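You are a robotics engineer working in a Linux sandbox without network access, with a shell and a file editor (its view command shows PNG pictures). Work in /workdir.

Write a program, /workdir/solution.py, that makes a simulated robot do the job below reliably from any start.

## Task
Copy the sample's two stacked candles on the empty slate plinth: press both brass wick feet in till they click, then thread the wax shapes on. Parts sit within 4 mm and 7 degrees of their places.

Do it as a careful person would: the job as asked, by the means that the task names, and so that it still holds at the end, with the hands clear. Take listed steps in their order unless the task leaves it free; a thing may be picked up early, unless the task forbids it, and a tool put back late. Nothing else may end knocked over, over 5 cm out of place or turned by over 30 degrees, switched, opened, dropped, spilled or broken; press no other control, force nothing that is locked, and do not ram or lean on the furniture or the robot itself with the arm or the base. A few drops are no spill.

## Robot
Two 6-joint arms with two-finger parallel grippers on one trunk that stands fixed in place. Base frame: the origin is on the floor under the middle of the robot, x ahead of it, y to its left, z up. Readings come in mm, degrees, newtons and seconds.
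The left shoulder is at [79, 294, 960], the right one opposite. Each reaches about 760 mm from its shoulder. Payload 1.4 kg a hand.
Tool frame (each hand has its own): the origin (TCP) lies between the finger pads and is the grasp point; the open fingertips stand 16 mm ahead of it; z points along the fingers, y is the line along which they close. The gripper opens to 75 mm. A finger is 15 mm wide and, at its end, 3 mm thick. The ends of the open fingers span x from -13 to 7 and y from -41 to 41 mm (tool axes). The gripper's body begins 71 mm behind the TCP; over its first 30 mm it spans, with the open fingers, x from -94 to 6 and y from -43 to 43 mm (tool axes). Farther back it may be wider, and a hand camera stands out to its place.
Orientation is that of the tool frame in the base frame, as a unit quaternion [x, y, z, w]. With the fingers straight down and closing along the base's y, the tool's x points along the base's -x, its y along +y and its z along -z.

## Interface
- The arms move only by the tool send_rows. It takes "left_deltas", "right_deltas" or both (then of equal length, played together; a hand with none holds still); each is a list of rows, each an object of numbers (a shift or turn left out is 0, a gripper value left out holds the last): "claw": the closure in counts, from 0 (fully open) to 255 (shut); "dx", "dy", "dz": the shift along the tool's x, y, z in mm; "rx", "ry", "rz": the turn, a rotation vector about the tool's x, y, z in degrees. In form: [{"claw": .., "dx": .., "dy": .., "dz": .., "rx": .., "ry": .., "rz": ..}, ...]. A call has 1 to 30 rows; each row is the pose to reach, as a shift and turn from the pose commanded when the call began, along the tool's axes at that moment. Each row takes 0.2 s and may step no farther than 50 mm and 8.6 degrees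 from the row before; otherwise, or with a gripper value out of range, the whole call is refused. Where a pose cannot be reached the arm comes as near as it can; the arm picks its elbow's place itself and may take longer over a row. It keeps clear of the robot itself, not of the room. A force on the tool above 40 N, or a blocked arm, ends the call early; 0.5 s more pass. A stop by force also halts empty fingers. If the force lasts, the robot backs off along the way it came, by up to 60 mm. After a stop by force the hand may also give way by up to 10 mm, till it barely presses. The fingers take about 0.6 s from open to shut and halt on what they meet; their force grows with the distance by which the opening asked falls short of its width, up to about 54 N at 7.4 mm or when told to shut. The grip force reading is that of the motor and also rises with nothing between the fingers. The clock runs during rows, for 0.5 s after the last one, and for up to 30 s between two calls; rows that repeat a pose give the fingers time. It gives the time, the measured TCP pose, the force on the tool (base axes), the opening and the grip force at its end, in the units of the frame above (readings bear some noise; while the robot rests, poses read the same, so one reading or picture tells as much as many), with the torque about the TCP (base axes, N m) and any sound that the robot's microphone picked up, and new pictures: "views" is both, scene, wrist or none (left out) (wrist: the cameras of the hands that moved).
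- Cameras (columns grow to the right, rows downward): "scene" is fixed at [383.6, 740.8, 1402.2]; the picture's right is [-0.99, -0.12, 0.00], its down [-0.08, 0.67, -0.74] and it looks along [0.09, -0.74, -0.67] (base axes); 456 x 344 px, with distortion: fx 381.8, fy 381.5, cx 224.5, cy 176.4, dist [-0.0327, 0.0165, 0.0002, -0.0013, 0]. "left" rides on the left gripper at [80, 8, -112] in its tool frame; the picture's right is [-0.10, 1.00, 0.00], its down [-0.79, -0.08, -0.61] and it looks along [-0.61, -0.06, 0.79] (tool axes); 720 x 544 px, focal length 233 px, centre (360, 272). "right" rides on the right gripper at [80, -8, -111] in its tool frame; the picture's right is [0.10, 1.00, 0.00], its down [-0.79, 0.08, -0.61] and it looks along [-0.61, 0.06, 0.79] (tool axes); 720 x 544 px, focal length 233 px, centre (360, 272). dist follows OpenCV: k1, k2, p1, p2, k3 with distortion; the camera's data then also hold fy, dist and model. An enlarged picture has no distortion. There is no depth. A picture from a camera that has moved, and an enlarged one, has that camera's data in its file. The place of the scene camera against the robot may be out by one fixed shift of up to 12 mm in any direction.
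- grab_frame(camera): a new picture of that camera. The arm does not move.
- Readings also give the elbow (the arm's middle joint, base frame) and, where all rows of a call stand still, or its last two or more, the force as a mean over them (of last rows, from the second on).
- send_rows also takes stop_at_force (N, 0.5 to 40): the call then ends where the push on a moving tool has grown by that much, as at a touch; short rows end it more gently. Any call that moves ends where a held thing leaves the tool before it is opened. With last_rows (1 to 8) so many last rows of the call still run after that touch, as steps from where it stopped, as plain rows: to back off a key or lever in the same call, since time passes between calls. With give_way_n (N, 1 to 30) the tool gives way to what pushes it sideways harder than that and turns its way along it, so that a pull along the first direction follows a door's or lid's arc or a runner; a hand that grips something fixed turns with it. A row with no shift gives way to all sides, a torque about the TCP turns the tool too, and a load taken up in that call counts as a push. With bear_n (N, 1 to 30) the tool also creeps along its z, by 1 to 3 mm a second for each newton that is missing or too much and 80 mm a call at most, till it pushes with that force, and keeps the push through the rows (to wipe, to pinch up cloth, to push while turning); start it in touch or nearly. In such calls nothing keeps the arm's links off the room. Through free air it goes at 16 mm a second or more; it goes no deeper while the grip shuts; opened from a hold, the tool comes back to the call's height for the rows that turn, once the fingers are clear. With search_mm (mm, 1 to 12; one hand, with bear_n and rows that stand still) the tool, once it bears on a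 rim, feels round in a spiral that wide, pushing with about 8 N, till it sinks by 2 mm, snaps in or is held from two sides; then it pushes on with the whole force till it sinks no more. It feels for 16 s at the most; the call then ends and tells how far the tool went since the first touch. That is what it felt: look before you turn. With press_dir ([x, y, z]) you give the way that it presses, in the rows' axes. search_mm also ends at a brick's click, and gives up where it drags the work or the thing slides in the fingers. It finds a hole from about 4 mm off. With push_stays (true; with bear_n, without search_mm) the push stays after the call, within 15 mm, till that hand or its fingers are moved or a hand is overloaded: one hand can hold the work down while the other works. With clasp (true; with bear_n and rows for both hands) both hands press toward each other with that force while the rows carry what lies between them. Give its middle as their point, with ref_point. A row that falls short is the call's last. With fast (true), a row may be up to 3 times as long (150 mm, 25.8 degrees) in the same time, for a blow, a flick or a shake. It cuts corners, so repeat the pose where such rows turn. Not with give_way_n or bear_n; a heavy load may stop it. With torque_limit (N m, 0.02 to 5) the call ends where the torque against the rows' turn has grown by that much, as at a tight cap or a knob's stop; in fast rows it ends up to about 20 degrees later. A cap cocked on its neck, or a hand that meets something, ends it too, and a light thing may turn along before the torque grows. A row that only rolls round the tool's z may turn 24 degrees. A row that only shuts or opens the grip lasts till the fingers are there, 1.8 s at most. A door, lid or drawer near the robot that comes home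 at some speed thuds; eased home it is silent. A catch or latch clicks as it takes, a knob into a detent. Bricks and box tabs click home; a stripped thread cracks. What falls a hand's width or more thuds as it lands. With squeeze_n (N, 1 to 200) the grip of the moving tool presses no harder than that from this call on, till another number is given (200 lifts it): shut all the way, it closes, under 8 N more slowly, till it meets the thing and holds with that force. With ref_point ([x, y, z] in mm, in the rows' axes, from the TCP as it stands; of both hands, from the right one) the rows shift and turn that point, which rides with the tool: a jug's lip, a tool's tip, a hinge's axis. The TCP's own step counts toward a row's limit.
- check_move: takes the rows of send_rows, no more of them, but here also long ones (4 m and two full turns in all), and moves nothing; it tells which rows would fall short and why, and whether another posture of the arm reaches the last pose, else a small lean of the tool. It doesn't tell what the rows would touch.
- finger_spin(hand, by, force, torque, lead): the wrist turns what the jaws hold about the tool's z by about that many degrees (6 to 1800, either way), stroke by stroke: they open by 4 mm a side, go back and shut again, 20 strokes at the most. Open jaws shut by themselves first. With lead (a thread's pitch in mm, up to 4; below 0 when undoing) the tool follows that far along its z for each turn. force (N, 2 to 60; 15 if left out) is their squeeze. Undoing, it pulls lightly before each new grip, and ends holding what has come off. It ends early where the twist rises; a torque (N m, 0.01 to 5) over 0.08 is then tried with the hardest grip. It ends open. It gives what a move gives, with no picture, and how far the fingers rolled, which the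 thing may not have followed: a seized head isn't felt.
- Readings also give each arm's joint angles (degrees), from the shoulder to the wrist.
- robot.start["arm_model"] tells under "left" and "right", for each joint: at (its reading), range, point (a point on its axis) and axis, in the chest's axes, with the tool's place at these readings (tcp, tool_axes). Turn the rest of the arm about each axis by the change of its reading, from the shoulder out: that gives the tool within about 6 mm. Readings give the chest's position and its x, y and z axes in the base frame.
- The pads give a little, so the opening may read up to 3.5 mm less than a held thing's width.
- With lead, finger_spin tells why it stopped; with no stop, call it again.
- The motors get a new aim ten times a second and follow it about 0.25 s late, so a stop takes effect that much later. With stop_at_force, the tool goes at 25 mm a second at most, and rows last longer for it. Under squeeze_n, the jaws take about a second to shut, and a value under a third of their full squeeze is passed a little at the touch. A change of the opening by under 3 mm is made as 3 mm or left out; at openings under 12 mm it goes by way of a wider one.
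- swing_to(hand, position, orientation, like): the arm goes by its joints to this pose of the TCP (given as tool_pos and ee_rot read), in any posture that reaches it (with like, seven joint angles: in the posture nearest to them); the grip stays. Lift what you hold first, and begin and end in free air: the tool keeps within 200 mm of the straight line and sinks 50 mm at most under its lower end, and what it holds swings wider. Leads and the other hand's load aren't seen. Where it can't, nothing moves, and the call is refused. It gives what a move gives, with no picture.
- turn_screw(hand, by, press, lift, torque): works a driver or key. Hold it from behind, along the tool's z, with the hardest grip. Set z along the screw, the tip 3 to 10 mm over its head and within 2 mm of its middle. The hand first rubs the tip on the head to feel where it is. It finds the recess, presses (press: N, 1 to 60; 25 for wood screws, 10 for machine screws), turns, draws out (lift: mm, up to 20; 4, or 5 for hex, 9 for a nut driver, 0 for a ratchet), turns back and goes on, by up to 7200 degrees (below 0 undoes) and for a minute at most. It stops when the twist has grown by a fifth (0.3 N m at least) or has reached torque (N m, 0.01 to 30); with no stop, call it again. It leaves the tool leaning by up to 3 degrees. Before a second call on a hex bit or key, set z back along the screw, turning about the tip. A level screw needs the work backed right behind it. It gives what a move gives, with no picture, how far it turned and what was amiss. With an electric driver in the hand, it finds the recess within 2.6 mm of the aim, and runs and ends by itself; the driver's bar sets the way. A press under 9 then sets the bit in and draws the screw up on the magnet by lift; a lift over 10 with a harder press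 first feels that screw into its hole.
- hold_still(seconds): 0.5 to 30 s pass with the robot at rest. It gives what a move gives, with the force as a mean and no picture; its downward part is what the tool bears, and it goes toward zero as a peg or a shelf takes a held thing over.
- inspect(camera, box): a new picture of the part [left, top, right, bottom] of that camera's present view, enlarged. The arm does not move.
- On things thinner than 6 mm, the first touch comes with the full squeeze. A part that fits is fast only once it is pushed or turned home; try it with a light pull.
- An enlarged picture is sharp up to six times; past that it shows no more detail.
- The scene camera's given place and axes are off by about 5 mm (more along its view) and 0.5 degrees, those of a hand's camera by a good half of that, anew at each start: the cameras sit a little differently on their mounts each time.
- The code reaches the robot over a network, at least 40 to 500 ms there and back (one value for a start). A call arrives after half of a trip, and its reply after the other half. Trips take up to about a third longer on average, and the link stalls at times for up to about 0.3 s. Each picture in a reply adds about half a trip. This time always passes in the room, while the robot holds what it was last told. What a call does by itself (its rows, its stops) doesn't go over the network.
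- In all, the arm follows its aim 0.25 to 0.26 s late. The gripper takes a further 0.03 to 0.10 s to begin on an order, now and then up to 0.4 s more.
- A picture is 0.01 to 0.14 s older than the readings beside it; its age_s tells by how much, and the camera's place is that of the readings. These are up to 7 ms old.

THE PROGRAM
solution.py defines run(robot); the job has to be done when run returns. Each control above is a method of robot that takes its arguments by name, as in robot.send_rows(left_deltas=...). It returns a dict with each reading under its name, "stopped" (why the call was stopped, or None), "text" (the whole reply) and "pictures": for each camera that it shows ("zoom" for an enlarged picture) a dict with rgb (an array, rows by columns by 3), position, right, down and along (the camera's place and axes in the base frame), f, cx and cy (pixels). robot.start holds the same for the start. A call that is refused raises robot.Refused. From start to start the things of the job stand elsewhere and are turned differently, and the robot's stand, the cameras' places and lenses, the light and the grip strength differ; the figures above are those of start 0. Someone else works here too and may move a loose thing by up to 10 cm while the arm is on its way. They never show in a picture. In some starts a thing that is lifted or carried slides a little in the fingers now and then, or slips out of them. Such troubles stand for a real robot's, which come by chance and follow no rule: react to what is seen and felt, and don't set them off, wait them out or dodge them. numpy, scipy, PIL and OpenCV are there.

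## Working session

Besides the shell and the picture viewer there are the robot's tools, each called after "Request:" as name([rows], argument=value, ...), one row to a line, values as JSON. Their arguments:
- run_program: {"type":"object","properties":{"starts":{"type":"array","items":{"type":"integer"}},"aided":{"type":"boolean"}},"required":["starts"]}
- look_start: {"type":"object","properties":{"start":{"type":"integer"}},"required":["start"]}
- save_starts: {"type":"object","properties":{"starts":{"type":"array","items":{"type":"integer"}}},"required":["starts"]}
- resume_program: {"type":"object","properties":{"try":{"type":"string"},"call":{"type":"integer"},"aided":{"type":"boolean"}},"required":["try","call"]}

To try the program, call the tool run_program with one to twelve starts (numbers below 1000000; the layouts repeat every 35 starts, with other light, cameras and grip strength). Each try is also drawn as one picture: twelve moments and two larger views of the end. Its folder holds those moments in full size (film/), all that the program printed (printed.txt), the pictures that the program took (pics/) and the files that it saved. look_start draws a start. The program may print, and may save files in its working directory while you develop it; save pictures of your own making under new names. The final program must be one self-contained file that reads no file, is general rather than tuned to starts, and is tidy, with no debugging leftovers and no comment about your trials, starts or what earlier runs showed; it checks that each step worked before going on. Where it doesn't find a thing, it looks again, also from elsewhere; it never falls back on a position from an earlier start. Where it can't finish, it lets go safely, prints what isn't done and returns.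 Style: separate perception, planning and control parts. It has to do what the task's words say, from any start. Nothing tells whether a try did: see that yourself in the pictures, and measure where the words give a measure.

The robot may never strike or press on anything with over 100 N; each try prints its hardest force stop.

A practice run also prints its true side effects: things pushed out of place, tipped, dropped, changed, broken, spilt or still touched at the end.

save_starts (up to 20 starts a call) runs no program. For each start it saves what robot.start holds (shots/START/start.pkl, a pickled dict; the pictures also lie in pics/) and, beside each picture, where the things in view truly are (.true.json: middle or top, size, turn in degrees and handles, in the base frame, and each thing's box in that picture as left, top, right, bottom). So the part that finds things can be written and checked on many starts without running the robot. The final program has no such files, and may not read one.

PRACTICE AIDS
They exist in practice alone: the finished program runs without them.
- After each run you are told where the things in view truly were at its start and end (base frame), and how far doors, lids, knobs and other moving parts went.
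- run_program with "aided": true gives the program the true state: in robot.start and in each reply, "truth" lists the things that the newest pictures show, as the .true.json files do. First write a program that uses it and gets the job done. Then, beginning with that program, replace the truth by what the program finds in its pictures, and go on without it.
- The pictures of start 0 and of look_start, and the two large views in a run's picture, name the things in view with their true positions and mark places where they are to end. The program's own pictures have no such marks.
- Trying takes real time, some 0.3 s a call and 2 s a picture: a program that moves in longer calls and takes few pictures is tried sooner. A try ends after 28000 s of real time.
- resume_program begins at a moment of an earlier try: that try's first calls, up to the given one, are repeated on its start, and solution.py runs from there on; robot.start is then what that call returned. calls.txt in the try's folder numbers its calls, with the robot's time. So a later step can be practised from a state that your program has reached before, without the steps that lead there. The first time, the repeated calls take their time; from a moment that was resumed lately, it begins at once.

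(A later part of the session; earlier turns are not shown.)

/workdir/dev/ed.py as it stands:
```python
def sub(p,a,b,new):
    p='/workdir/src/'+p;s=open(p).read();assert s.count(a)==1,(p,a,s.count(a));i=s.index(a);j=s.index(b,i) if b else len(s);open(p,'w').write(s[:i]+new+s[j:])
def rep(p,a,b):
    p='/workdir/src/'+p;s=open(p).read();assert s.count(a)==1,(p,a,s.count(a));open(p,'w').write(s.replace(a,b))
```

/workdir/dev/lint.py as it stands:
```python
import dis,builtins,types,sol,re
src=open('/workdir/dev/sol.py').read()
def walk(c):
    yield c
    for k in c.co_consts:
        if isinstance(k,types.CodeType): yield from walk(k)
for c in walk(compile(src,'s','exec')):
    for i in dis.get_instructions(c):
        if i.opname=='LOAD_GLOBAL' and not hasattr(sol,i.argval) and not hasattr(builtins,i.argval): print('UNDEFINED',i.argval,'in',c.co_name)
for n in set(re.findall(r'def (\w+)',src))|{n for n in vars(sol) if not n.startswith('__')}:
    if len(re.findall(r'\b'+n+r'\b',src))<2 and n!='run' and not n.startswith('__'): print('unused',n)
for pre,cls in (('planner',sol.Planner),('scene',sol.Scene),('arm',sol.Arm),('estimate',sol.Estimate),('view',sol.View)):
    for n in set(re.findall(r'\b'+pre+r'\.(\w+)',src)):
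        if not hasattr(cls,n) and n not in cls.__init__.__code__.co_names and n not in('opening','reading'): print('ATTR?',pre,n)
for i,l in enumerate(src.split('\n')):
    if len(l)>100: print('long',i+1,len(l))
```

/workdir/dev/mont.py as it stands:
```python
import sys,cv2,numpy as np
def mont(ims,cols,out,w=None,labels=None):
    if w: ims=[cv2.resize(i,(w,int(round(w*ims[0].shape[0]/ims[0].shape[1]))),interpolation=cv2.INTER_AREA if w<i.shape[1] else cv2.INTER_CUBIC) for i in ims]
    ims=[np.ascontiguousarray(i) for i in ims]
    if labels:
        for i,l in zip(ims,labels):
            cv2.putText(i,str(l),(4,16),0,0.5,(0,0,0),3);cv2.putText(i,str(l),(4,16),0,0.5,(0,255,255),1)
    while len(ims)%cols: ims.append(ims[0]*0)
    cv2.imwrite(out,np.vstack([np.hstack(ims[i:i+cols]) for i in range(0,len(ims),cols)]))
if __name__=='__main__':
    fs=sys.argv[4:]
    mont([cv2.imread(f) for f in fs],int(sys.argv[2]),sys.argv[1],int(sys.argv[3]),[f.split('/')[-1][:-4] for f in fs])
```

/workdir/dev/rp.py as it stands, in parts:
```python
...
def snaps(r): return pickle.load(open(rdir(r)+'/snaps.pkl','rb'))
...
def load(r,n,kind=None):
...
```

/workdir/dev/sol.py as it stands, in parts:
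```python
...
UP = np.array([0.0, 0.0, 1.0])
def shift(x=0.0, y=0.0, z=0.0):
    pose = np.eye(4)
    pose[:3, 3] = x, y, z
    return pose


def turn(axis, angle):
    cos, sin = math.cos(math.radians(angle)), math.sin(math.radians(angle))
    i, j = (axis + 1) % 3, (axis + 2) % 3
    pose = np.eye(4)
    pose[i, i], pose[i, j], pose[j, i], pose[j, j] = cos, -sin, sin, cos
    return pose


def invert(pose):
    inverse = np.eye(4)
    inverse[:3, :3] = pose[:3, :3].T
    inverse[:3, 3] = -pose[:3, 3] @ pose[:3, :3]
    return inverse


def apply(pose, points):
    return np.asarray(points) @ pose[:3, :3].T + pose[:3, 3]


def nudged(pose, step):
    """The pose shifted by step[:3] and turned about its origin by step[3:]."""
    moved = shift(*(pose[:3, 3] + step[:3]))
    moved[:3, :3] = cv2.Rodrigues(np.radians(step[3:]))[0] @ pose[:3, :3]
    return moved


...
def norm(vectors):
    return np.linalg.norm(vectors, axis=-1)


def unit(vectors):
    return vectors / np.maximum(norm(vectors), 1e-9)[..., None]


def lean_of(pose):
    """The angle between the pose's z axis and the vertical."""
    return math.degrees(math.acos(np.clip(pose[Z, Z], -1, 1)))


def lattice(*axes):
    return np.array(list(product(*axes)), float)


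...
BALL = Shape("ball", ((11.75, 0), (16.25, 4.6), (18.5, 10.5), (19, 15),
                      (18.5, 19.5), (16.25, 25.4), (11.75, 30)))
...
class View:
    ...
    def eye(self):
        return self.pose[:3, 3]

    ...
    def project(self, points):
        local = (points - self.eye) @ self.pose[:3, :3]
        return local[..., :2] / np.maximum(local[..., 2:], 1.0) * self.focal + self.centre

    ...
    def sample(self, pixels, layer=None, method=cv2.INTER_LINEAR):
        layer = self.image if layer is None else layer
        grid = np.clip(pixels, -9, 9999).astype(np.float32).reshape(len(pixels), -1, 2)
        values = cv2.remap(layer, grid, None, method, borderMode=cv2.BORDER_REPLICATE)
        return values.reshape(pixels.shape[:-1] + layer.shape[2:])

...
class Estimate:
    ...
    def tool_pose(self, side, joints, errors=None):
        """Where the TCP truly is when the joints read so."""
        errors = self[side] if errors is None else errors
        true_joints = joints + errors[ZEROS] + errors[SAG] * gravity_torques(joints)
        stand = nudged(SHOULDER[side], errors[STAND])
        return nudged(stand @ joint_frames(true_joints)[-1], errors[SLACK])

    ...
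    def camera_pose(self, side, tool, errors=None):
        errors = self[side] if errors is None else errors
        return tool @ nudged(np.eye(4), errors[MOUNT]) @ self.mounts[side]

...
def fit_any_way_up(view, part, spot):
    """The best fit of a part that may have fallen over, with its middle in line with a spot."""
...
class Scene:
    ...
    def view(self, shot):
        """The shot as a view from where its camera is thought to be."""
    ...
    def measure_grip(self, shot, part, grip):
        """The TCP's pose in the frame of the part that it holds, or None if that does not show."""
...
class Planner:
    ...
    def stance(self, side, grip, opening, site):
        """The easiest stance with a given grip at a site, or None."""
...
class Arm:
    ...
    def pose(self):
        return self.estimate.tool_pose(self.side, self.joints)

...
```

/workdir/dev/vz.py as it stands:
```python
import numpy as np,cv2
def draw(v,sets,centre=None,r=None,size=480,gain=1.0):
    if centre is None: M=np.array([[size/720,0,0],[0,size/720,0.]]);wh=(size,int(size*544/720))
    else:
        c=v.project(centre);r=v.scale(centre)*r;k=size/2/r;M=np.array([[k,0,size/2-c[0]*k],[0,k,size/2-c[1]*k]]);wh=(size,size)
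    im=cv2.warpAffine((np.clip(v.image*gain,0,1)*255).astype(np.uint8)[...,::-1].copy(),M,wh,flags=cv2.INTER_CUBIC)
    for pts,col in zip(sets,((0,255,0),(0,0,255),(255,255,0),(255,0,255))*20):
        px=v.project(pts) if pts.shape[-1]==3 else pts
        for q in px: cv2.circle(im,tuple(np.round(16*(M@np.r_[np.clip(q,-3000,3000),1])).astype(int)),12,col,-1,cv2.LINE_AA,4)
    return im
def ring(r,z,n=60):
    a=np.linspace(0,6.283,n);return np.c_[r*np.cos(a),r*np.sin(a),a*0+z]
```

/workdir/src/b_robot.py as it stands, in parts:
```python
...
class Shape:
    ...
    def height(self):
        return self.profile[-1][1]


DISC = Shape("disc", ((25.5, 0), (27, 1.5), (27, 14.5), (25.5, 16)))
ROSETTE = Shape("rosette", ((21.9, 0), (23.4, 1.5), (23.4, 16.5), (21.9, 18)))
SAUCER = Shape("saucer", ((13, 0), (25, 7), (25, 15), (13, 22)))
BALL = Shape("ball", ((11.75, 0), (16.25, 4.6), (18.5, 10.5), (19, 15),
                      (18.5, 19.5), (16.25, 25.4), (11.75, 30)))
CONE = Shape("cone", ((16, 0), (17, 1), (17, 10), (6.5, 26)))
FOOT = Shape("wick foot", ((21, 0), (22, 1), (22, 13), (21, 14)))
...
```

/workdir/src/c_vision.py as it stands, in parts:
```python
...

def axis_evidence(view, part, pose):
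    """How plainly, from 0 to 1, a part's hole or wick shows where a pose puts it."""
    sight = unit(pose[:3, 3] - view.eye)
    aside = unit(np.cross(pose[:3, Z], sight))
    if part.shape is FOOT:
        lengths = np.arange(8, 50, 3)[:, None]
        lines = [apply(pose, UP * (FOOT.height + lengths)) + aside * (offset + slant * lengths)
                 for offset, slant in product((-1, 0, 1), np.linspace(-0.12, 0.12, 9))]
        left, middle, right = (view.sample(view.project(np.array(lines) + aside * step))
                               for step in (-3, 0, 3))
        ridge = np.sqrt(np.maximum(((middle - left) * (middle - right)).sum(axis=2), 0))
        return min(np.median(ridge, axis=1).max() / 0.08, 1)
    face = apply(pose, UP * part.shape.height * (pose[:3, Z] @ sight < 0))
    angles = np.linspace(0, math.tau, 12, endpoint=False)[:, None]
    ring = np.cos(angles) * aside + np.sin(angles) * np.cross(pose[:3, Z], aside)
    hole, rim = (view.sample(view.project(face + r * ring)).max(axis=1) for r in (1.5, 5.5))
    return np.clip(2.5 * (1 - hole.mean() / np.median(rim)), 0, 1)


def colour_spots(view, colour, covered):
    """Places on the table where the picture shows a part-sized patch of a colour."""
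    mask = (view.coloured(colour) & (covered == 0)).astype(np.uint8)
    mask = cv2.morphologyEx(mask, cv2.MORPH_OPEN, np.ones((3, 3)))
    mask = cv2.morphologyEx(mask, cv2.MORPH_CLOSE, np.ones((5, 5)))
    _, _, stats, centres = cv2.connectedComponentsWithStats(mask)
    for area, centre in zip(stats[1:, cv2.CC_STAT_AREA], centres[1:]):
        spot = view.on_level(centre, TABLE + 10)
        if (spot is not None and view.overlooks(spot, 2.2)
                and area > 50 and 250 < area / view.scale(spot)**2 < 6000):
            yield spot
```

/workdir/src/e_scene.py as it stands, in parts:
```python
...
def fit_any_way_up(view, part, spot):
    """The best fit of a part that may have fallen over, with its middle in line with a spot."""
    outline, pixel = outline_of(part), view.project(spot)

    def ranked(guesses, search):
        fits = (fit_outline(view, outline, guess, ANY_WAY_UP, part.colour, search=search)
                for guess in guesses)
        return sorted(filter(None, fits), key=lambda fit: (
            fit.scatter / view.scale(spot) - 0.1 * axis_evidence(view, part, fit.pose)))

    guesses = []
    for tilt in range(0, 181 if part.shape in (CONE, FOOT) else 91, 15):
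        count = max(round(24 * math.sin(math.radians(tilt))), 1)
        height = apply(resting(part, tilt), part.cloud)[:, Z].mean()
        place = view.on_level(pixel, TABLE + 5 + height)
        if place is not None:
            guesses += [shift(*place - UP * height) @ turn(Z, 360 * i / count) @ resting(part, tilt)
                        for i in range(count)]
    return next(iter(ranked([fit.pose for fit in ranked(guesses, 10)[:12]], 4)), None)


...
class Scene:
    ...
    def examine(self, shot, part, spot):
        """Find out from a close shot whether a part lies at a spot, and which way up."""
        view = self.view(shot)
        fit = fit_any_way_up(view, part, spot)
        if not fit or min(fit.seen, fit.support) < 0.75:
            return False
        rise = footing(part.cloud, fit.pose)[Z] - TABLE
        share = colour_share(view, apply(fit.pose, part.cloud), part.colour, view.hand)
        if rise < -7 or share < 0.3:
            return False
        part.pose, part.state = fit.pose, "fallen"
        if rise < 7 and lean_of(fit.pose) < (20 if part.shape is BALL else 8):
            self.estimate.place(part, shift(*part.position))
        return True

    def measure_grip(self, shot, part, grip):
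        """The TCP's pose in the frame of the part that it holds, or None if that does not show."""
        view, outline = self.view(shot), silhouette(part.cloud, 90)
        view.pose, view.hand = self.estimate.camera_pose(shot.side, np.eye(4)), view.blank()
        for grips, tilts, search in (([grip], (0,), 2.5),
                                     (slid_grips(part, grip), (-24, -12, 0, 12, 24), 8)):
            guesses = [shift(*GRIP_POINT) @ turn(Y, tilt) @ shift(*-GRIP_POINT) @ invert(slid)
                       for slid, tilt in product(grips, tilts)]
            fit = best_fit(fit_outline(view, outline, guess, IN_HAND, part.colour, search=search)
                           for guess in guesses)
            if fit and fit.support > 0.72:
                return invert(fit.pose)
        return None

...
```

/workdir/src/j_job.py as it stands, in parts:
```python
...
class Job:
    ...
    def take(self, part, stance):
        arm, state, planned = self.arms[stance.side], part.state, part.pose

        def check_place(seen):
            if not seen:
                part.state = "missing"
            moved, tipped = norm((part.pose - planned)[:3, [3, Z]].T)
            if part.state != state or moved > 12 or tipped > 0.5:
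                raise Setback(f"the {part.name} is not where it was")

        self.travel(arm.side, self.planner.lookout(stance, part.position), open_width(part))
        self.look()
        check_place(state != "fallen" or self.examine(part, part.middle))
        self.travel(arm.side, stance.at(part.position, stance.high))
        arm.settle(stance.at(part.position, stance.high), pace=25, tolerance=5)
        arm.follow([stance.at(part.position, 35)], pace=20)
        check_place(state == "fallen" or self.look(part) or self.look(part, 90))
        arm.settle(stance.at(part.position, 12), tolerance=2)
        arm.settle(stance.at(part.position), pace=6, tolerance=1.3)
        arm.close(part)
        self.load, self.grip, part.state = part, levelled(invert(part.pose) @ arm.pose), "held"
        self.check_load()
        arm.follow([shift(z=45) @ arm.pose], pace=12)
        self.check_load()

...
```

```bash
cd /workdir && cat src/h_control.py; cat dev/g1.py
```

```text
# ======================================================================================
# Control
# ======================================================================================

ROW_SHIFT, ROW_TURN, MOST_ROWS = 45.0, 8.0, 30
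HEADING_PLAY = 0.11  # backlash of the first joint, to either side
WIDE_BOX, FULL_BOX = [90, 0, 630, 408], [0, 0, 720, 544]
WAX_SQUEEZE, FULL_SQUEEZE = 10, 200


def pose_from(position, axes):
    pose = shift(*position)
    pose[:3, :3] = Rotation.from_matrix(np.transpose(axes)).as_matrix()
    return pose


def camera_reading(picture):
    return pose_from(picture["position"], [picture[axis] for axis in ("right", "down", "along")])


def camera_mount(start, side):
    """The pose of a hand's camera in its tool frame, as the robot gives it."""
    model = start["arm_model"][side]
    tool = pose_from(np.add(model["tcp"], start["chest position"]), model["tool_axes"])
    return invert(tool) @ camera_reading(start["pictures"][side])


def subdivide(start, poses, pace):
    """Poses filled in so that no step is longer than pace or turns more than a row may."""
    path = []
    for before, pose in zip([start, *poses], poses):
        step = step_between(before, pose)
        count = max(math.ceil(max(norm(step[:3]) / pace, norm(step[3:]) / ROW_TURN)), 1)
        path += [nudged(before, step * (i + 1) / count) for i in range(count)]
    return path


class Ear:
    """Keeps count of the wick feet that are heard to click in and to pop out."""

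    def __init__(self):
        self.latched, self.popped = 0, False

    def listen(self, reply):
        sounds = reply.get("heard") or ""
        self.latched = max(self.latched + sounds.count("snap") - sounds.count("pop"), 0)
        self.popped |= "pop" in sounds


class Arm:
    """One arm with its gripper and camera, moved in true poses."""

    def __init__(self, robot, side, estimate, ear):
        self.robot, self.side, self.estimate, self.ear = robot, side, estimate, ear
        self.focal = robot.start["pictures"][side]["f"]
        self.joints = None
        self._note(robot.start)
        self.aim = self.reading  # the pose last commanded, as the robot reads poses
        self.trim = np.zeros(6)  # what the joints' aims need on top, against friction and load

    @property
    def pose(self):
        return self.estimate.tool_pose(self.side, self.joints)

    def follow(self, poses, pace=ROW_SHIFT, opening=None, force=0.0):
        """Go through poses, by at most pace mm a row, and come to rest at the last."""
        aims = [self._aim_for(pose, -force * UP) for pose in (*poses, poses[-1])]
        self._send(aims, pace, opening)

    def settle(self, goal, pace=15, tolerance=1.0):
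        """Go to a pose, and correct until the TCP lies within tolerance of it."""

        def miss():
            return norm((goal - self.pose)[:3, 3] * (1, 1, 0.6))

        self.follow([goal], pace)
        for _ in range(6):
            if tolerance < miss() < 12:
                self.trim += 0.45 * (self.estimate.joints_at(self.side, goal) - self.joints)
                self._send([self._aim_for(goal)])
        if miss() > tolerance + 2.7:
            self.trim[:] = 0
            self.follow([self.pose])
            raise Blocked("something holds the hand back")

    def push(self, pose, forces):
        """Press down at a pose with one force after another."""
        self._send([self._aim_for(pose, -force * UP) for force in forces])

    def stir(self, pose, radius, force):
        """Rub once round a pose while pressing down."""
        angles = radius + np.linspace(0, math.tau, 13)
        ways = [*np.c_[np.cos(angles), np.sin(angles), 0 * angles], np.zeros(3), np.zeros(3)]
        self._send([self._aim_for(shift(*radius * way) @ pose, force * (0.4 * way - UP))
                    for way in ways], pace=6)

    def close(self, part):
        squeeze = FULL_SQUEEZE if part.shape is FOOT else WAX_SQUEEZE
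        for _ in range(3):
            before = self.opening
            self._send([self.aim], opening=0, squeeze_n=squeeze)
            if before - self.opening < 1:
                break

    def open(self, opening):
        self._send([self.aim] * 3, opening=opening)

    def shot(self, box=WIDE_BOX):
        reply = self.robot.inspect(camera=self.side, box=box)
        picture = reply["pictures"]["zoom"]
        self.ear.listen(reply)
        self._note_reading(camera_reading(picture) @ invert(self.estimate.mounts[self.side]))
        return Shot(self.side, self.joints, self.opening, picture)

    def box_round(self, points, margin):
        """The part of the camera's view that shows some points with margin mm round them."""
        local = apply(invert(self.estimate.camera_pose(self.side, self.pose)), points)
        size, scales = np.array(FULL_BOX[2:]), self.focal / np.maximum(local[:, 2:], 10)
        low = np.clip(((local[:, :2] - margin) * scales).min(axis=0) + size / 2, 0, size)
        high = np.clip(((local[:, :2] + margin) * scales).max(axis=0) + size / 2, 0, size)
        half = size / 2 * np.clip(((high - low) / size).max(), 1 / 6, 1)
        middle = np.clip((low + high) / 2, half, size - half)
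        return [round(edge) for edge in (*(middle - half), *(middle + half))]

    def _aim_for(self, pose, force=(0, 0, 0)):
        """The command under which the soft joints bring the TCP to a pose and exert a force."""
        joints = self.estimate.joints_at(self.side, pose)
        give = JOINT_GIVE + self.estimate[self.side][SAG]
        joints += self.trim + give * joint_torques(joints, force)
        return SHOULDER[self.side] @ joint_frames(joints)[-1]

    def _send(self, aims, pace=ROW_SHIFT, opening=None, **options):
        aims = subdivide(self.aim, aims, pace)
        for first in range(0, len(aims), MOST_ROWS):
            rows = []
            for aim in aims[first:first + MOST_ROWS]:
                step = step_between(np.eye(4), invert(self.aim) @ aim)
                rows.append(dict(zip(("dx", "dy", "dz", "rx", "ry", "rz"), step.tolist())))
            if opening is not None:
                rows[0]["claw"] = round(255 * (1 - opening / FULL_OPENING))
            try:
                reply = self.robot.send_rows(**{f"{self.side}_deltas": rows}, **options)
            except self.robot.Refused as refusal:
                raise Setback(f"a move was refused: {refusal}") from refusal
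            self._note(reply)
            self.aim = aim
            if reply["stopped"]:
                self.aim = self.reading
                raise Setback(reply["stopped"])
            if "out of reach" in reply["text"]:
                self._stay(reply)
                raise Setback("a pose was out of reach")

    def _stay(self, reply):
        """Command the pose that the arm has got to."""
        self.aim = self.reading
        with suppress(self.robot.Refused):
            self._note(self.robot.swing_to(
                hand=self.side, position=reply[f"{self.side}_tool_pos"],
                orientation=reply[f"{self.side}_ee_rot"], like=reply[f"{self.side}_joint angles"]))

    def _note(self, reply):
        axes = Rotation.from_quat(reply[f"{self.side}_ee_rot"]).as_matrix().T
        self._note_reading(pose_from(reply[f"{self.side}_tool_pos"], axes))
        self.opening = reply[f"{self.side}_gripper_width"]
        self.ear.listen(reply)

    def _note_reading(self, reading):
        joints = joints_for(invert(SHOULDER[self.side]) @ reading)
        if self.joints is not None:
            joints[0] += np.clip(self.joints[0] - joints[0], -HEADING_PLAY, HEADING_PLAY)
        self.reading, self.joints = reading, joints


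from rp import *
ims=[];L=[]
for a in sys.argv[1:]:
    r,n=a.split(':');n=int(n);sc,sh,(p,g)=load(r,n,'grip');m=sc.measure_grip(sh,p,g);v=sc.view(sh);v.pose=sc.estimate.camera_pose(sh.side,np.eye(4))
    ims.append(draw(v,[outl(v,p.cloud,invert(x)) for x in (g,m) if x is not None],size=520));L.append(a)
mont(ims,3,'a.png',labels=L)
```

```bash
cd /workdir && sed -n 1,215p src/c_vision.py; cat dev/build.sh dev/ed.py; ls dev
```

```text
# ======================================================================================
# Perception: measuring in one picture
# ======================================================================================


def wood_colour(rgb):
    """The table top's colour in a picture, or None if too little of it shows."""
    pixels = rgb[::4, ::4].astype(np.float32)
    hue, saturation, value = cv2.split(cv2.cvtColor(pixels / 255, cv2.COLOR_RGB2HSV))
    wood = (hue > 18) & (hue < 55) & (saturation > 0.2) & (saturation < 0.6) & (value > 0.3)
    return np.median(pixels[wood], axis=0) if wood.mean() > 0.15 else None


class View:
    """A colour-balanced picture with its lens and its camera's pose."""

    def __init__(self, picture, wood, pose):
        self.image = picture["rgb"].astype(np.float32) * (WOOD / wood)
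        self.focal = picture["f"]
        self.centre = np.array([picture["cx"], picture["cy"]]) - 0.5
        self.pose = pose
        self.hand = self.blank()  # the pixels that the camera's own hand covers

    @property
    def eye(self):
        return self.pose[:3, 3]

    @cached_property
    def hsv(self):
        return cv2.cvtColor(cv2.GaussianBlur(self.image, (0, 0), 0.9), cv2.COLOR_RGB2HSV)

    def blank(self):
        return np.zeros(self.image.shape[:2], np.uint8)

    def depth(self, points):
        return (points - self.eye) @ self.pose[:3, Z]

    def scale(self, point):
        """Pixels per mm at a point."""
        return self.focal / max(self.depth(point), 20.0)

    def overlooks(self, points, slant):
        """Which points are near, or at most slant times as far off as they lie below."""
        farthest = np.maximum(slant * (self.eye[Z] - points[..., Z]), 220)
        return (self.depth(points) > 30) & (norm(points - self.eye) < farthest)

    def project(self, points):
        local = (points - self.eye) @ self.pose[:3, :3]
        return local[..., :2] / np.maximum(local[..., 2:], 1.0) * self.focal + self.centre

    def on_level(self, pixel, height):
        """Where the ray through a pixel comes down to a height, or None."""
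        ray = self.pose[:3, :3] @ np.r_[(pixel - self.centre) / self.focal, 1]
        return self.eye + ray * (height - self.eye[Z]) / ray[Z] if ray[Z] < -0.1 else None

    def slopes(self, points, normals):
        """Pixels that points move along their normals, per mm that they move in space."""
        local = (points - self.eye) @ self.pose[:3, :3]
        depth = np.maximum(local[:, 2:], 1.0)
        inward = (normals * local[:, :2]).sum(axis=1, keepdims=True) / depth
        return np.hstack([normals, -inward]) * self.focal / depth @ self.pose[:3, :3].T

    def sample(self, pixels, layer=None, method=cv2.INTER_LINEAR):
        layer = self.image if layer is None else layer
        grid = np.clip(pixels, -9, 9999).astype(np.float32).reshape(len(pixels), -1, 2)
        values = cv2.remap(layer, grid, None, method, borderMode=cv2.BORDER_REPLICATE)
        return values.reshape(pixels.shape[:-1] + layer.shape[2:])

    def shows(self, pixels, covered=None):
        """Which pixels lie in the picture and are not covered."""
        covered = self.hand if covered is None else covered
        inside = ((pixels > 3) & (pixels < np.array(covered.shape[::-1]) - 4)).all(axis=-1)
        return inside & (self.sample(pixels, covered, cv2.INTER_NEAREST) == 0)

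    def coloured(self, colour, pixels=None):
        """Which of the pixels, or of the whole picture, have a named colour."""
        hsv = self.hsv if pixels is None else self.sample(pixels, self.hsv, cv2.INTER_NEAREST)
        (first, last), (dull, vivid), (dark, light) = COLOURS[colour]
        hue, saturation, value = np.moveaxis(hsv, -1, 0)
        return (((hue - first) % 360 <= last - first) & (saturation >= dull)
                & (saturation <= vivid) & (value >= dark) & (value <= light))

    def paint(self, mask, points, margin=2):
        """Add the silhouette of a convex cloud to a mask."""
        if self.depth(points).max() > 10:
            pixels = np.clip(self.project(points), -20000, 20000)
            hull = cv2.convexHull(np.round(pixels).astype(np.int32))
            cv2.fillConvexPoly(mask, hull, 1)
            if margin:
                cv2.polylines(mask, [hull], True, 1, 2 * margin)
        return mask


@dataclass
class Fit:
    """An outline fitted to a picture."""

    pose: np.ndarray
    points: np.ndarray  # on the outline, in the thing's own frame
    pixels: np.ndarray  # the edges found for them
    normals: np.ndarray
    seen: float  # the share of the outline that is in view
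    support: float  # the share of that which lies on an edge
    scatter: float  # how far the edges lie from the outline, in pixels


def silhouette(cloud, count):
    """The outline of a convex cloud, as a function of the view and the cloud's pose."""

    def outline(view, pose):
        pixels = view.project(apply(pose, cloud))
        first = cv2.convexHull(pixels.astype(np.float32), returnPoints=False)[:, 0]
        second = np.roll(first, -1)
        rays = unit(apply(pose, cloud[first]) - view.eye)
        ends = np.r_[0, np.cumsum(norm(np.roll(rays, -1, axis=0) - rays))]
        along = np.interp((np.arange(count) + 0.5) / count * ends[-1], ends, range(len(ends)))
        first, second = first[along.astype(int)], second[along.astype(int)]
        points = cloud[first] + (cloud[second] - cloud[first]) * (along % 1)[:, None]
        return points, unit(pixels[second] - pixels[first])[:, ::-1] * (1, -1)

    return outline


def wireframe(edges, count):
    """The outline made of given straight edges, with count points on each."""
    shares = ((np.arange(count) + 0.5) / count)[:, None, None]
    points = (edges[:, 0] * (1 - shares) + edges[:, 1] * shares).reshape(-1, 3)
    ahead = points + 0.1 * np.tile(unit(edges[:, 1] - edges[:, 0]), (count, 1))

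    def outline(view, pose):
        along = view.project(apply(pose, ahead)) - view.project(apply(pose, points))
        return points, unit(along)[:, ::-1] * (1, -1)

    return outline


def edge_profiles(view, pixels, normals, reach, colour):
    """Offsets along the normals, the contrast at each, and its merit as a colour's border."""
    offsets = np.arange(-math.ceil(reach) - 4, math.ceil(reach) + 4.1, 0.5)
    grid = pixels[:, None] + normals[:, None] * offsets[:, None]
    across = (normals[:, ::-1] * (1, -1))[:, None]
    values = np.mean([view.sample(grid + k * across) for k in (-1.2, 0, 1.2)], axis=0)
    change = 2 * gaussian_filter1d(values, 1.5, axis=1, order=1)
    grey = change.mean(axis=2, keepdims=True)
    contrast = np.hypot(grey[..., 0], 1.5 * norm(change - grey))
    merit = contrast**2 / (contrast**2 + 0.02**2)
    if colour:
        inside = view.coloured(colour, grid).astype(float)
        merit *= 0.6 + 0.2 * np.roll(inside, 5, axis=1) - 0.4 * np.roll(inside, -5, axis=1)
    return offsets, contrast, merit


def nearest_edges(profiles, expected, reach):
    """For each profile, the offset of the best edge near the expected one, if there is any."""
    offsets, contrast, merit = profiles
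    before, middle, after = contrast[:, :-2], contrast[:, 1:-1], contrast[:, 2:]
    distance = (offsets[1:-1] - np.reshape(expected, (-1, 1))) / reach
    peaks = (middle >= before) & (middle > after) & (middle > 0.01) & (abs(distance) < 1.3)
    score = peaks * merit[:, 1:-1] * np.exp(-distance**2)
    best = np.arange(len(score)), score.argmax(axis=1)
    curve = np.minimum(before[best] - 2 * middle[best] + after[best], -1e-9)
    return offsets[best[1] + 1] + 0.25 * (before[best] - after[best]) / curve, score[best] > 0


def best_slide(profiles, normals, visible, reach, swell):
    """The offsets by which an outline, slid and swollen as a whole, meets most edges."""
    offsets, _, merit = profiles
    steps = np.linspace(-reach, reach, 15)
    slides = lattice(steps, steps, np.linspace(-swell, swell, 5))
    moves = slides[:, :2] @ normals.T + slides[:, 2:]
    columns = np.clip(np.round(2 * (moves - offsets[0])).astype(int), 0, len(offsets) - 1)
    merit = maximum_filter1d(merit, 1 + 2 * round(reach / 7), axis=1) * visible[:, None]
    totals = merit[np.arange(len(normals)), columns].sum(axis=1)
    return moves[np.argmax(totals * (1 - 0.05 * (norm(slides) / reach)**2))]


def fit_outline(view, outline, guess, spread, colour=None, covered=None, search=4.0):
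    """Fit a pose, which may differ from guess by about spread, to the picture's edges.

    Edges are sought up to search mm from the guess. Gives None if too little shows.
    """
    if view.depth(guess[:3, 3]) < 30:
        return None
    scale = view.scale(guess[:3, 3])
    reach, tolerance = max(search * scale, 2.5), max(0.35 * scale, 0.7)
    step, pose = np.zeros(6), guess
    for width in (reach, reach / 3, 0, 0):
        points, normals = outline(view, pose)
        placed = apply(pose, points)
        pixels = view.project(placed)
        visible = view.shows(pixels, covered) & (view.depth(placed) > 20)
        if visible.sum() < 12:
            return None
        profiles = edge_profiles(view, pixels, normals, 1.3 * width + 2 * tolerance, colour)
        expected = best_slide(profiles, normals, visible, width, width / 4) if width else 0.0
        offsets, found = nearest_edges(profiles, expected, 2 * tolerance + width / 7)
        found &= visible
        offsets = np.where(found, offsets, 0.0)
        slopes = view.slopes(placed, normals)
        jacobian = np.hstack([slopes, np.radians(np.cross(placed - pose[:3, 3], slopes))])
        stiffness, errors = 1 / np.maximum(spread, 1e-3)**2, offsets - expected
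        for _ in range(4):
            weights = found * 4 / (tolerance**2 + 2 * errors**2)
            change = np.linalg.solve(jacobian.T * weights @ jacobian + np.diag(stiffness),
                                     jacobian.T * weights @ offsets - stiffness * step)
            errors = offsets - jacobian @ change
        step = step + change
        pose = nudged(guess, step)
    good = found & (abs(errors) < 1.3 * tolerance)
    scatter = np.minimum(np.where(found, abs(errors), np.inf), 2 * tolerance)[visible].mean()
    return Fit(pose, points[good], (pixels + normals * offsets[:, None])[good], normals[good],
               visible.mean(), good.sum() / visible.sum(), scatter)


def best_fit(fits):
#!/bin/bash
# usage: build.sh extra files appended
cd /workdir; cat src/[a-z]_*.py > solution.py; cp solution.py dev/sol.py; for f in "$@"; do cat dev/$f >> solution.py; done; python3 -m py_compile solution.py
cd dev; python3 lint.py
def sub(p,a,b,new):
    p='/workdir/src/'+p;s=open(p).read();assert s.count(a)==1,(p,a,s.count(a));i=s.index(a);j=s.index(b,i) if b else len(s);open(p,'w').write(s[:i]+new+s[j:])
def rep(p,a,b):
    p='/workdir/src/'+p;s=open(p).read();assert s.count(a)==1,(p,a,s.count(a));open(p,'w').write(s.replace(a,b))
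I.pkl
a.png
b.png
ba.py
build.sh
calib.py
col.py
d.py
e.py
ed.py
errm.py
errm2.py
errm3.py
ev.py
fing.py
g1.py
geo.py
h1.py
id1.py
kin.py
lint.py
m0.png
m1.png
m2.png
mont.py
o1.py
o1.txt
o2.txt
obj0.pkl
obj32.pkl
obj8.pkl
old_base.py
p1.py
p2.py
p3.py
p4.py
probe5.py
probe6.py
probe7.py
reach.py
rp.py
rr.py
s1.py
s2.py
s3.py
shelf.py
sol.py
src_021
surv.py
t.py
t1.py
t2.py
t3.py
t4.py
t5.py
t6.py
t7.py
tips1.pkl
tips2.pkl
tp.py
trk.py
truth.py
vis0.py
vz.py
w.py
x1.py
x2.py
x3.py
x4.py
x5.py
x_common.py
```

```bash
cd /workdir && cat > dev/b1.py <<'EOF'
from rp import *
np.set_printoptions(precision=1,suppress=True,linewidth=200)
DEP=float(os.environ.get('D',1.2))
def hole_darkness(view, shape, middle, axes):
    aside = unit(np.cross(axes, middle - view.eye+1e-3))[:, None]
    angles = np.linspace(0, math.tau, 12, endpoint=False)[:, None]
    ring = np.cos(angles) * aside + np.sin(angles) * np.cross(axes[:, None], aside)
    hole, rim = (view.sample(view.project(middle + (shape.height / 2 - depth) * axes[:, None] + radius * ring)).max(axis=2)
                 for radius, depth in ((1.5, DEP), (5.5, 0)))
    return 1 - hole.mean(axis=1) / np.median(rim, axis=1)
def hole_axis(view,pose):
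    middle = apply(pose, UP * BALL.height / 2)
    sight = unit(view.eye - middle); a=unit(np.cross(sight,view.pose[:3,Y]));b=np.cross(sight,a)
    uv=lattice(*[np.linspace(-.9,.9,72)]*2);uv=uv[norm(uv)<.9]
    axes=np.c_[uv,np.sqrt(1-norm(uv)**2)]@np.array([a,b,sight])
    d=hole_darkness(view,BALL,middle,axes)
    w=np.maximum(d-0.7*d.max(),0)
    ax=unit(w@axes)
    return ax,d.max(),math.degrees(math.acos(ax@sight)),d[axes@ax<0.95].max()
for r in sys.argv[1:]:
  S=snaps(r)
  for (n,kind),d in S.items():
    if kind not in('grip','examine'): continue
    if d['args'][0] not in (10,11): continue
    sc,sh,args=load(r,n,kind);p=args[0];v=sc.view(sh)
    T=[t['tilt'] for t in sh.truth if t['name'].replace(' wax','')==p.name]
    if kind=='grip':
        g=args[1];m=sc.measure_grip(sh,p,g)
        if m is None: print(r,n,'None');continue
        v.pose=sc.estimate.camera_pose(sh.side,np.eye(4))
        ax,dm,ang,sec=hole_axis(v,invert(m))
        lean=lambda z:math.degrees(math.atan2(-z[X],-z[Z]))
        tool=sc.estimate.tool_pose(sh.side,sh.joints)
        tl=lambda z: math.degrees(math.acos(abs((tool[:3,:3]@z)[Z])))
        print(r,n,p.name,f'was {lean(g[Z,:3]):.1f} outline {lean(m[Z,:3]):.1f} hole {lean(ax):.1f} roll {math.degrees(ax[Y]):.1f} dark {dm:.2f}/{sec:.2f} ang {ang:.0f} tilt o/h {tl(m[Z,:3]):.1f} {tl(ax):.1f} true',T)
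    else:
        f=fit_any_way_up(v,p,args[1])
        if not f or f.support<.7: continue
        ax,dm,ang,sec=hole_axis(v,f.pose)
        print(r,n,p.name,f'EX outline {lean_of(f.pose):.0f} hole {math.degrees(math.acos(ax[Z])):.0f} dark {dm:.2f}/{sec:.2f} ang {ang:.0f} true',T)
EOF
cd dev; (OMP_NUM_THREADS=1 python3 b1.py 31.57 23.27 31.46 31.48 31.49 > o1.txt & OMP_NUM_THREADS=1 python3 b1.py 31.50 31.52 31.53 31.55 31.56 23.34 > o2.txt; wait); cat o1.txt o2.txt
```

```text
31.57 227 orange ball EX outline 4 hole 1 dark 0.73/0.21 ang 30 true [0]
31.57 231 orange ball EX outline 1 hole 1 dark 0.74/0.10 ang 22 true [0]
31.57 263 orange ball EX outline 83 hole 32 dark 0.02/0.01 ang 12 true [96]
31.57 269 orange ball EX outline 95 hole 52 dark 0.01/0.01 ang 41 true [96]
31.57 281 orange ball EX outline 84 hole 50 dark 0.02/0.02 ang 40 true [96]
31.57 287 orange ball EX outline 96 hole 11 dark 0.02/0.01 ang 20 true [96]
31.57 293 orange ball EX outline 96 hole 28 dark 0.02/0.02 ang 34 true [96]
31.57 305 orange ball was -109.0 outline -79.3 hole -36.4 roll 16.7 dark 0.02/0.00 ang 14 tilt o/h 49.8 28.5 true [91]
31.57 308 orange ball was -79.3 outline -78.0 hole -91.3 roll 10.0 dark 0.01/0.00 ang 54 tilt o/h 70.8 84.1 true [97]
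31.57 314 orange ball EX outline 84 hole 18 dark 0.06/0.05 ang 26 true [96]
31.57 317 orange ball EX outline 83 hole 19 dark 0.01/0.01 ang 15 true [96]
31.57 335 orange ball EX outline 71 hole 71 dark 0.35/0.05 ang 63 true [70]
31.57 338 orange ball EX outline 30 hole 70 dark 0.59/0.11 ang 40 true [70]
31.57 341 orange ball EX outline 17 hole 71 dark 0.50/0.10 ang 52 true [70]
31.57 357 orange ball was -16.0 outline -18.8 hole -85.1 roll 34.5 dark 0.60/0.08 ang 57 tilt o/h 3.1 73.8 true [72]
31.57 361 orange ball was -18.8 outline -19.2 hole -85.1 roll 34.5 dark 0.62/0.08 ang 57 tilt o/h 0.6 71.5 true [70]
31.57 369 orange ball was -19.2 outline -20.4 hole -31.0 roll 5.6 dark 0.03/0.02 ang 5 tilt o/h 1.0 12.7 true [86]
31.57 376 None
31.57 386 orange ball was -20.4 outline -20.4 hole -29.5 roll 5.4 dark 0.04/0.00 ang 6 tilt o/h 2.0 10.4 true [120]
31.57 402 orange ball EX outline 84 hole 49 dark 0.00/0.00 ang 1 true [84]
23.27 323 orange ball EX outline 71 hole 11 dark 0.02/0.02 ang 12 true [70]
23.27 326 orange ball EX outline 71 hole 25 dark 0.01/0.01 ang 47 true [70]
23.27 352 orange ball EX outline 70 hole 105 dark 0.17/0.07 ang 62 true [70]
23.27 355 orange ball EX outline 71 hole 16 dark 0.02/0.01 ang 26 true [70]
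23.27 373 orange ball was 97.7 outline 96.5 hole -78.5 roll 1.3 dark 0.64/0.31 ang 43 tilt o/h 47.4 52.4 true [49]
23.27 375 orange ball was 96.5 outline 96.4 hole -78.3 roll 1.1 dark 0.60/0.21 ang 42 tilt o/h 47.9 53.3 true [50]
23.27 381 orange ball EX outline 46 hole 77 dark 0.05/0.04 ang 8 true [45]
23.27 385 orange ball EX outline 45 hole 41 dark 0.17/0.04 ang 62 true [45]
23.27 403 orange ball was 54.8 outline 56.5 hole -37.9 roll 2.5 dark 0.04/0.04 ang 7 tilt o/h 2.3 87.7 true [2]
23.27 405 orange ball was 56.5 outline 56.5 hole -61.7 roll 8.2 dark 0.09/0.07 ang 31 tilt o/h 1.1 62.3 true [1]
23.27 411 orange ball EX outline 1 hole 70 dark 0.06/0.05 ang 5 true [0]
23.27 429 orange ball EX outline 64 hole 63 dark 0.34/0.04 ang 61 true [64]
23.27 432 orange ball EX outline 64 hole 32 dark 0.02/0.02 ang 37 true [64]
23.27 435 orange ball EX outline 63 hole 19 dark 0.02/0.01 ang 26 true [64]
23.27 458 orange ball was 45.3 outline 46.5 hole 17.6 roll 2.7 dark 0.14/0.12 ang 53 tilt o/h 3.2 27.1 true [3]
23.27 460 orange ball was 46.5 outline 46.5 hole 15.7 roll 3.5 dark 0.15/0.07 ang 51 tilt o/h 2.6 30.9 true [3]
23.27 466 orange ball EX outline 1 hole 5 dark 0.11/0.04 ang 62 true [0]
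23.27 487 orange ball was -16.1 outline -16.6 hole -17.1 roll 1.0 dark 0.73/0.17 ang 18 tilt o/h 0.6 1.3 true [0]
23.27 491 orange ball was -16.6 outline -16.8 hole -17.0 roll 0.9 dark 0.74/0.16 ang 18 tilt o/h 0.7 1.0 true [0]
23.27 824 red ball was -0.1 outline -4.1 hole -0.3 roll -0.1 dark 0.65/0.18 ang 35 tilt o/h 4.0 0.1 true [0]
23.27 828 red ball was -4.1 outline -3.8 hole -0.3 roll -0.2 dark 0.64/0.17 ang 35 tilt o/h 0.6 3.6 true [4]
31.46 214 orange ball EX outline 1 hole 1 dark 0.80/0.08 ang 8 true [0]
31.46 234 orange ball was 50.3 outline 50.4 hole 24.9 roll 0.2 dark 0.05/0.02 ang 61 tilt o/h 0.6 25.0 true [0]
31.46 238 orange ball was 50.4 outline 50.4 hole 22.8 roll 1.5 dark 0.05/0.02 ang 59 tilt o/h 0.1 27.7 true [0]
31.46 462 red ball EX outline 11 hole 40 dark 0.06/0.05 ang 40 true [0]
31.46 465 red ball EX outline 10 hole 1 dark 0.75/0.07 ang 19 true [0]
31.46 478 red ball was 45.1 outline 44.8 hole 27.2 roll -0.9 dark 0.25/0.10 ang 62 tilt o/h 0.3 17.8 true [0]
31.46 482 red ball was 44.8 outline 44.8 hole 27.3 roll -1.4 dark 0.24/0.10 ang 62 tilt o/h 0.2 17.6 true [0]
31.48 226 orange ball EX outline 1 hole 4 dark 0.68/0.35 ang 42 true [180]
31.48 245 orange ball was -16.3 outline -17.2 hole -19.9 roll 1.4 dark 0.74/0.14 ang 15 tilt o/h 1.4 4.2 true [180]
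31.48 249 orange ball was -17.2 outline -17.3 hole -19.8 roll 1.5 dark 0.74/0.15 ang 15 tilt o/h 0.6 3.3 true [179]
31.48 441 red ball was 44.9 outline 44.7 hole 27.1 roll -2.0 dark 0.37/0.17 ang 62 tilt o/h 0.1 17.7 true [0]
31.48 445 red ball was 44.7 outline 44.7 hole 27.0 roll -1.7 dark 0.36/0.15 ang 62 tilt o/h 0.3 17.6 true [1]
31.49 195 orange ball was -16.1 outline -19.3 hole -21.3 roll -1.4 dark 0.76/0.18 ang 14 tilt o/h 3.4 5.5 true [4]
31.49 199 orange ball was -19.3 outline -19.5 hole -21.4 roll -1.4 dark 0.76/0.20 ang 14 tilt o/h 0.5 2.5 true [1]
31.49 444 red ball was 15.2 outline 14.4 hole 15.7 roll -0.2 dark 0.50/0.10 ang 51 tilt o/h 0.7 0.6 true [0]
31.49 448 red ball was 14.4 outline 14.8 hole 15.7 roll -0.3 dark 0.49/0.10 ang 51 tilt o/h 0.5 1.5 true [1]
31.50 220 orange ball EX outline 1 hole 1 dark 0.75/0.11 ang 27 true [0]
31.50 223 orange ball EX outline 3 hole 1 dark 0.64/0.12 ang 43 true [0]
31.50 237 orange ball was 50.0 outline 49.6 hole 19.9 roll 6.8 dark 0.09/0.07 ang 55 tilt o/h 0.1 30.3 true [0]
31.50 241 orange ball was 49.6 outline 49.5 hole 24.3 roll -12.8 dark 0.09/0.05 ang 59 tilt o/h 0.5 28.0 true [1]
31.50 416 red ball was -8.3 outline -5.2 hole -8.1 roll 0.5 dark 0.76/0.10 ang 26 tilt o/h 3.3 0.5 true [0]
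31.50 420 red ball was -5.2 outline -5.3 hole -8.1 roll 0.5 dark 0.78/0.09 ang 26 tilt o/h 0.2 2.9 true [3]
31.52 249 orange ball EX outline 9 hole 0 dark 0.76/0.20 ang 34 true [0]
31.52 268 orange ball was 50.0 outline 50.2 hole 22.7 roll -3.5 dark 0.06/0.02 ang 58 tilt o/h 1.0 26.9 true [1]
31.52 272 orange ball was 50.2 outline 50.2 hole 21.6 roll 1.0 dark 0.07/0.02 ang 57 tilt o/h 0.1 28.6 true [0]
31.52 499 red ball EX outline 13 hole 2 dark 0.83/0.41 ang 23 true [180]
31.52 517 red ball was 29.9 outline 29.4 hole 26.5 roll 2.2 dark 0.24/0.04 ang 62 tilt o/h 0.4 3.3 true [179]
31.52 521 red ball was 29.4 outline 29.5 hole 26.5 roll 2.5 dark 0.26/0.04 ang 62 tilt o/h 0.9 3.2 true [179]
31.53 209 orange ball was 44.9 outline 44.5 hole 26.9 roll -5.4 dark 0.34/0.12 ang 62 tilt o/h 0.1 18.5 true [0]
31.53 213 orange ball was 44.5 outline 44.5 hole 26.9 roll -5.4 dark 0.32/0.10 ang 62 tilt o/h 0.2 18.5 true [0]
31.53 416 red ball was 30.0 outline 29.3 hole 26.2 roll -3.0 dark 0.26/0.12 ang 62 tilt o/h 0.8 4.7 true [0]
31.53 420 red ball was 29.3 outline 29.4 hole 26.3 roll -3.3 dark 0.29/0.12 ang 62 tilt o/h 0.5 4.3 true [1]
31.55 220 orange ball was -16.0 outline -16.7 hole -17.4 roll -0.9 dark 0.71/0.15 ang 16 tilt o/h 1.2 2.3 true [1]
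31.55 224 orange ball was -16.7 outline -16.7 hole -17.4 roll -1.0 dark 0.73/0.15 ang 17 tilt o/h 0.8 1.9 true [1]
31.55 418 red ball was 29.9 outline 30.0 hole 27.3 roll -0.5 dark 0.25/0.17 ang 61 tilt o/h 0.3 2.5 true [0]
31.55 422 red ball was 30.0 outline 29.9 hole 27.3 roll -0.7 dark 0.27/0.18 ang 61 tilt o/h 0.0 2.7 true [0]
31.56 222 orange ball was -16.0 outline -17.0 hole -17.6 roll -0.4 dark 0.76/0.19 ang 17 tilt o/h 1.4 1.9 true [0]
31.56 226 orange ball was -17.0 outline -17.1 hole -17.6 roll -0.5 dark 0.74/0.20 ang 17 tilt o/h 0.7 1.0 true [1]
31.56 398 red ball was -16.0 outline -18.0 hole -17.7 roll -0.5 dark 0.75/0.21 ang 17 tilt o/h 2.3 2.1 true [0]
31.56 402 red ball was -18.0 outline -18.1 hole -17.8 roll -0.5 dark 0.75/0.20 ang 17 tilt o/h 0.8 0.4 true [2]
23.34 300 orange ball was 45.0 outline 44.6 hole 27.7 roll -3.0 dark 0.24/0.10 ang 62 tilt o/h 0.4 16.9 true [1]
23.34 304 orange ball was 44.6 outline 44.8 hole 27.3 roll -2.5 dark 0.24/0.13 ang 62 tilt o/h 0.1 17.6 true [0]
23.34 782 red ball EX outline 1 hole 2 dark 0.67/0.08 ang 57 true [0]
23.34 807 red ball was 30.2 outline 29.7 hole 18.0 roll -18.6 dark 0.44/0.40 ang 54 tilt o/h 0.2 22.5 true [0]
23.34 811 red ball was 29.7 outline 28.9 hole 18.1 roll -19.3 dark 0.44/0.39 ang 55 tilt o/h 0.7 22.6 true [1]
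```

```bash
cd /workdir/dev && python3 - <<'EOF'
from ed import *
sub('c_vision.py','''    face = apply(pose, UP * part.shape.height * (pose[:3, Z] @ sight < 0))''','def colour_spots','''    axis = -np.sign(pose[:3, Z] @ sight) * pose[:3, Z]
    return np.clip(2.5 * hole_darkness(view, part.shape, pose, axis[None])[0], 0, 1)


def turned_to_hole(view, shape, pose):
    """A fitted pose, with the axis put through the hole where the outline is a plain circle."""
    middle = apply(pose, UP * shape.height / 2)
    sight = unit(view.eye - middle)
    if shape is not BALL or abs(pose[:3, Z] @ sight) < 0.53:
        return pose
    aside, offsets = unit(np.cross(sight, view.pose[:3, Y])), np.linspace(-0.87, 0.87, 70)
    across = lattice(offsets, offsets) @ (aside, np.cross(sight, aside))
    across = across[norm(across) < offsets[-1]]
    axes = across + np.sqrt(1 - norm(across)**2)[:, None] * sight
    darkness = hole_darkness(view, shape, pose, axes)
    if darkness.max() < 0.3:
        return pose
    axis = unit(axes[(darkness > 0.5 * darkness.max()) & (axes @ axes[darkness.argmax()] > 0.95)]
                .sum(axis=0)) * np.sign(pose[:3, Z] @ sight)
    angle = math.degrees(math.acos(min(pose[:3, Z] @ axis, 1)))
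    return nudged(pose, np.r_[(pose[:3, Z] - axis) * shape.height / 2,
                              angle * unit(np.cross(pose[:3, Z], axis))])


''')
rep('c_vision.py','def axis_evidence(','''def hole_darkness(view, shape, pose, axes):
    """How much darker than its rim a shape's hole is, for some axes through the shape's middle."""
    faces = apply(pose, UP * shape.height / 2) + axes[:, None] * shape.height / 2
    aside = unit(np.cross(axes[:, None], faces - view.eye))
    angles = np.linspace(0, math.tau, 12, endpoint=False)[:, None]
    ring = np.cos(angles) * aside + np.sin(angles) * np.cross(axes[:, None], aside)
    hole, rim = (view.sample(view.project(faces + points)).max(axis=2)
                 for points in (1.5 * ring - 1.2 * axes[:, None], 5.5 * ring))
    return 1 - hole.mean(axis=1) / np.median(rim, axis=1)


def axis_evidence(''')
rep('e_scene.py','''        part.pose, part.state = fit.pose, "fallen"
        if rise < 7 and lean_of(fit.pose) < (20 if part.shape is BALL else 8):''','''        part.pose, part.state = turned_to_hole(view, part.shape, fit.pose), "fallen"
        if part.shape.reversible and lean_of(part.pose) > 90:
            part.pose = part.pose @ shift(z=part.shape.height) @ turn(X, 180)
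        if rise < 7 and lean_of(part.pose) < (20 if part.shape is BALL else 8):''')
rep('e_scene.py','range(0, 181 if part.shape in (CONE, FOOT) else 91, 15)','range(0, 91 if part.shape.reversible else 181, 15)')
rep('e_scene.py','''                return invert(fit.pose)''','''                return invert(turned_to_hole(view, part.shape, fit.pose))''')
rep('b_robot.py','''        return self.profile[-1][1]

''','''        return self.profile[-1][1]

    @property
    def reversible(self):
        """Whether the shape is the same either way up."""
        return self not in (CONE, FOOT)

''')
rep('j_job.py','''            moved, tipped = norm((part.pose - planned)[:3, [3, Z]].T)
            if part.state != state or moved > 12 or tipped > 0.5:''','''            moved, tipped = norm(part.middle - middle), norm(np.cross(part.pose[:3, Z], axis))
            if part.state != state or moved > 12 or tipped > 0.5:''')
rep('j_job.py','''        arm, state, planned = self.arms[stance.side], part.state, part.pose
''','''        arm = self.arms[stance.side]
        state, middle, axis = part.state, part.middle, part.pose[:3, Z]
''')
EOF
grep -n "part.pose" ../src/j_job.py
```

```text
99:        state, middle, axis = part.state, part.middle, part.pose[:3, Z]
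104:            moved, tipped = norm(part.middle - middle), norm(np.cross(part.pose[:3, Z], axis))
118:        self.load, self.grip, part.state = part, levelled(invert(part.pose) @ arm.pose), "held"
146:        part.pose, part.state = shift(*position), "missing"
276:        part.pose, part.state, self.load = shift(*self.arm.pose[:2, 3], TABLE), "missing", None
```

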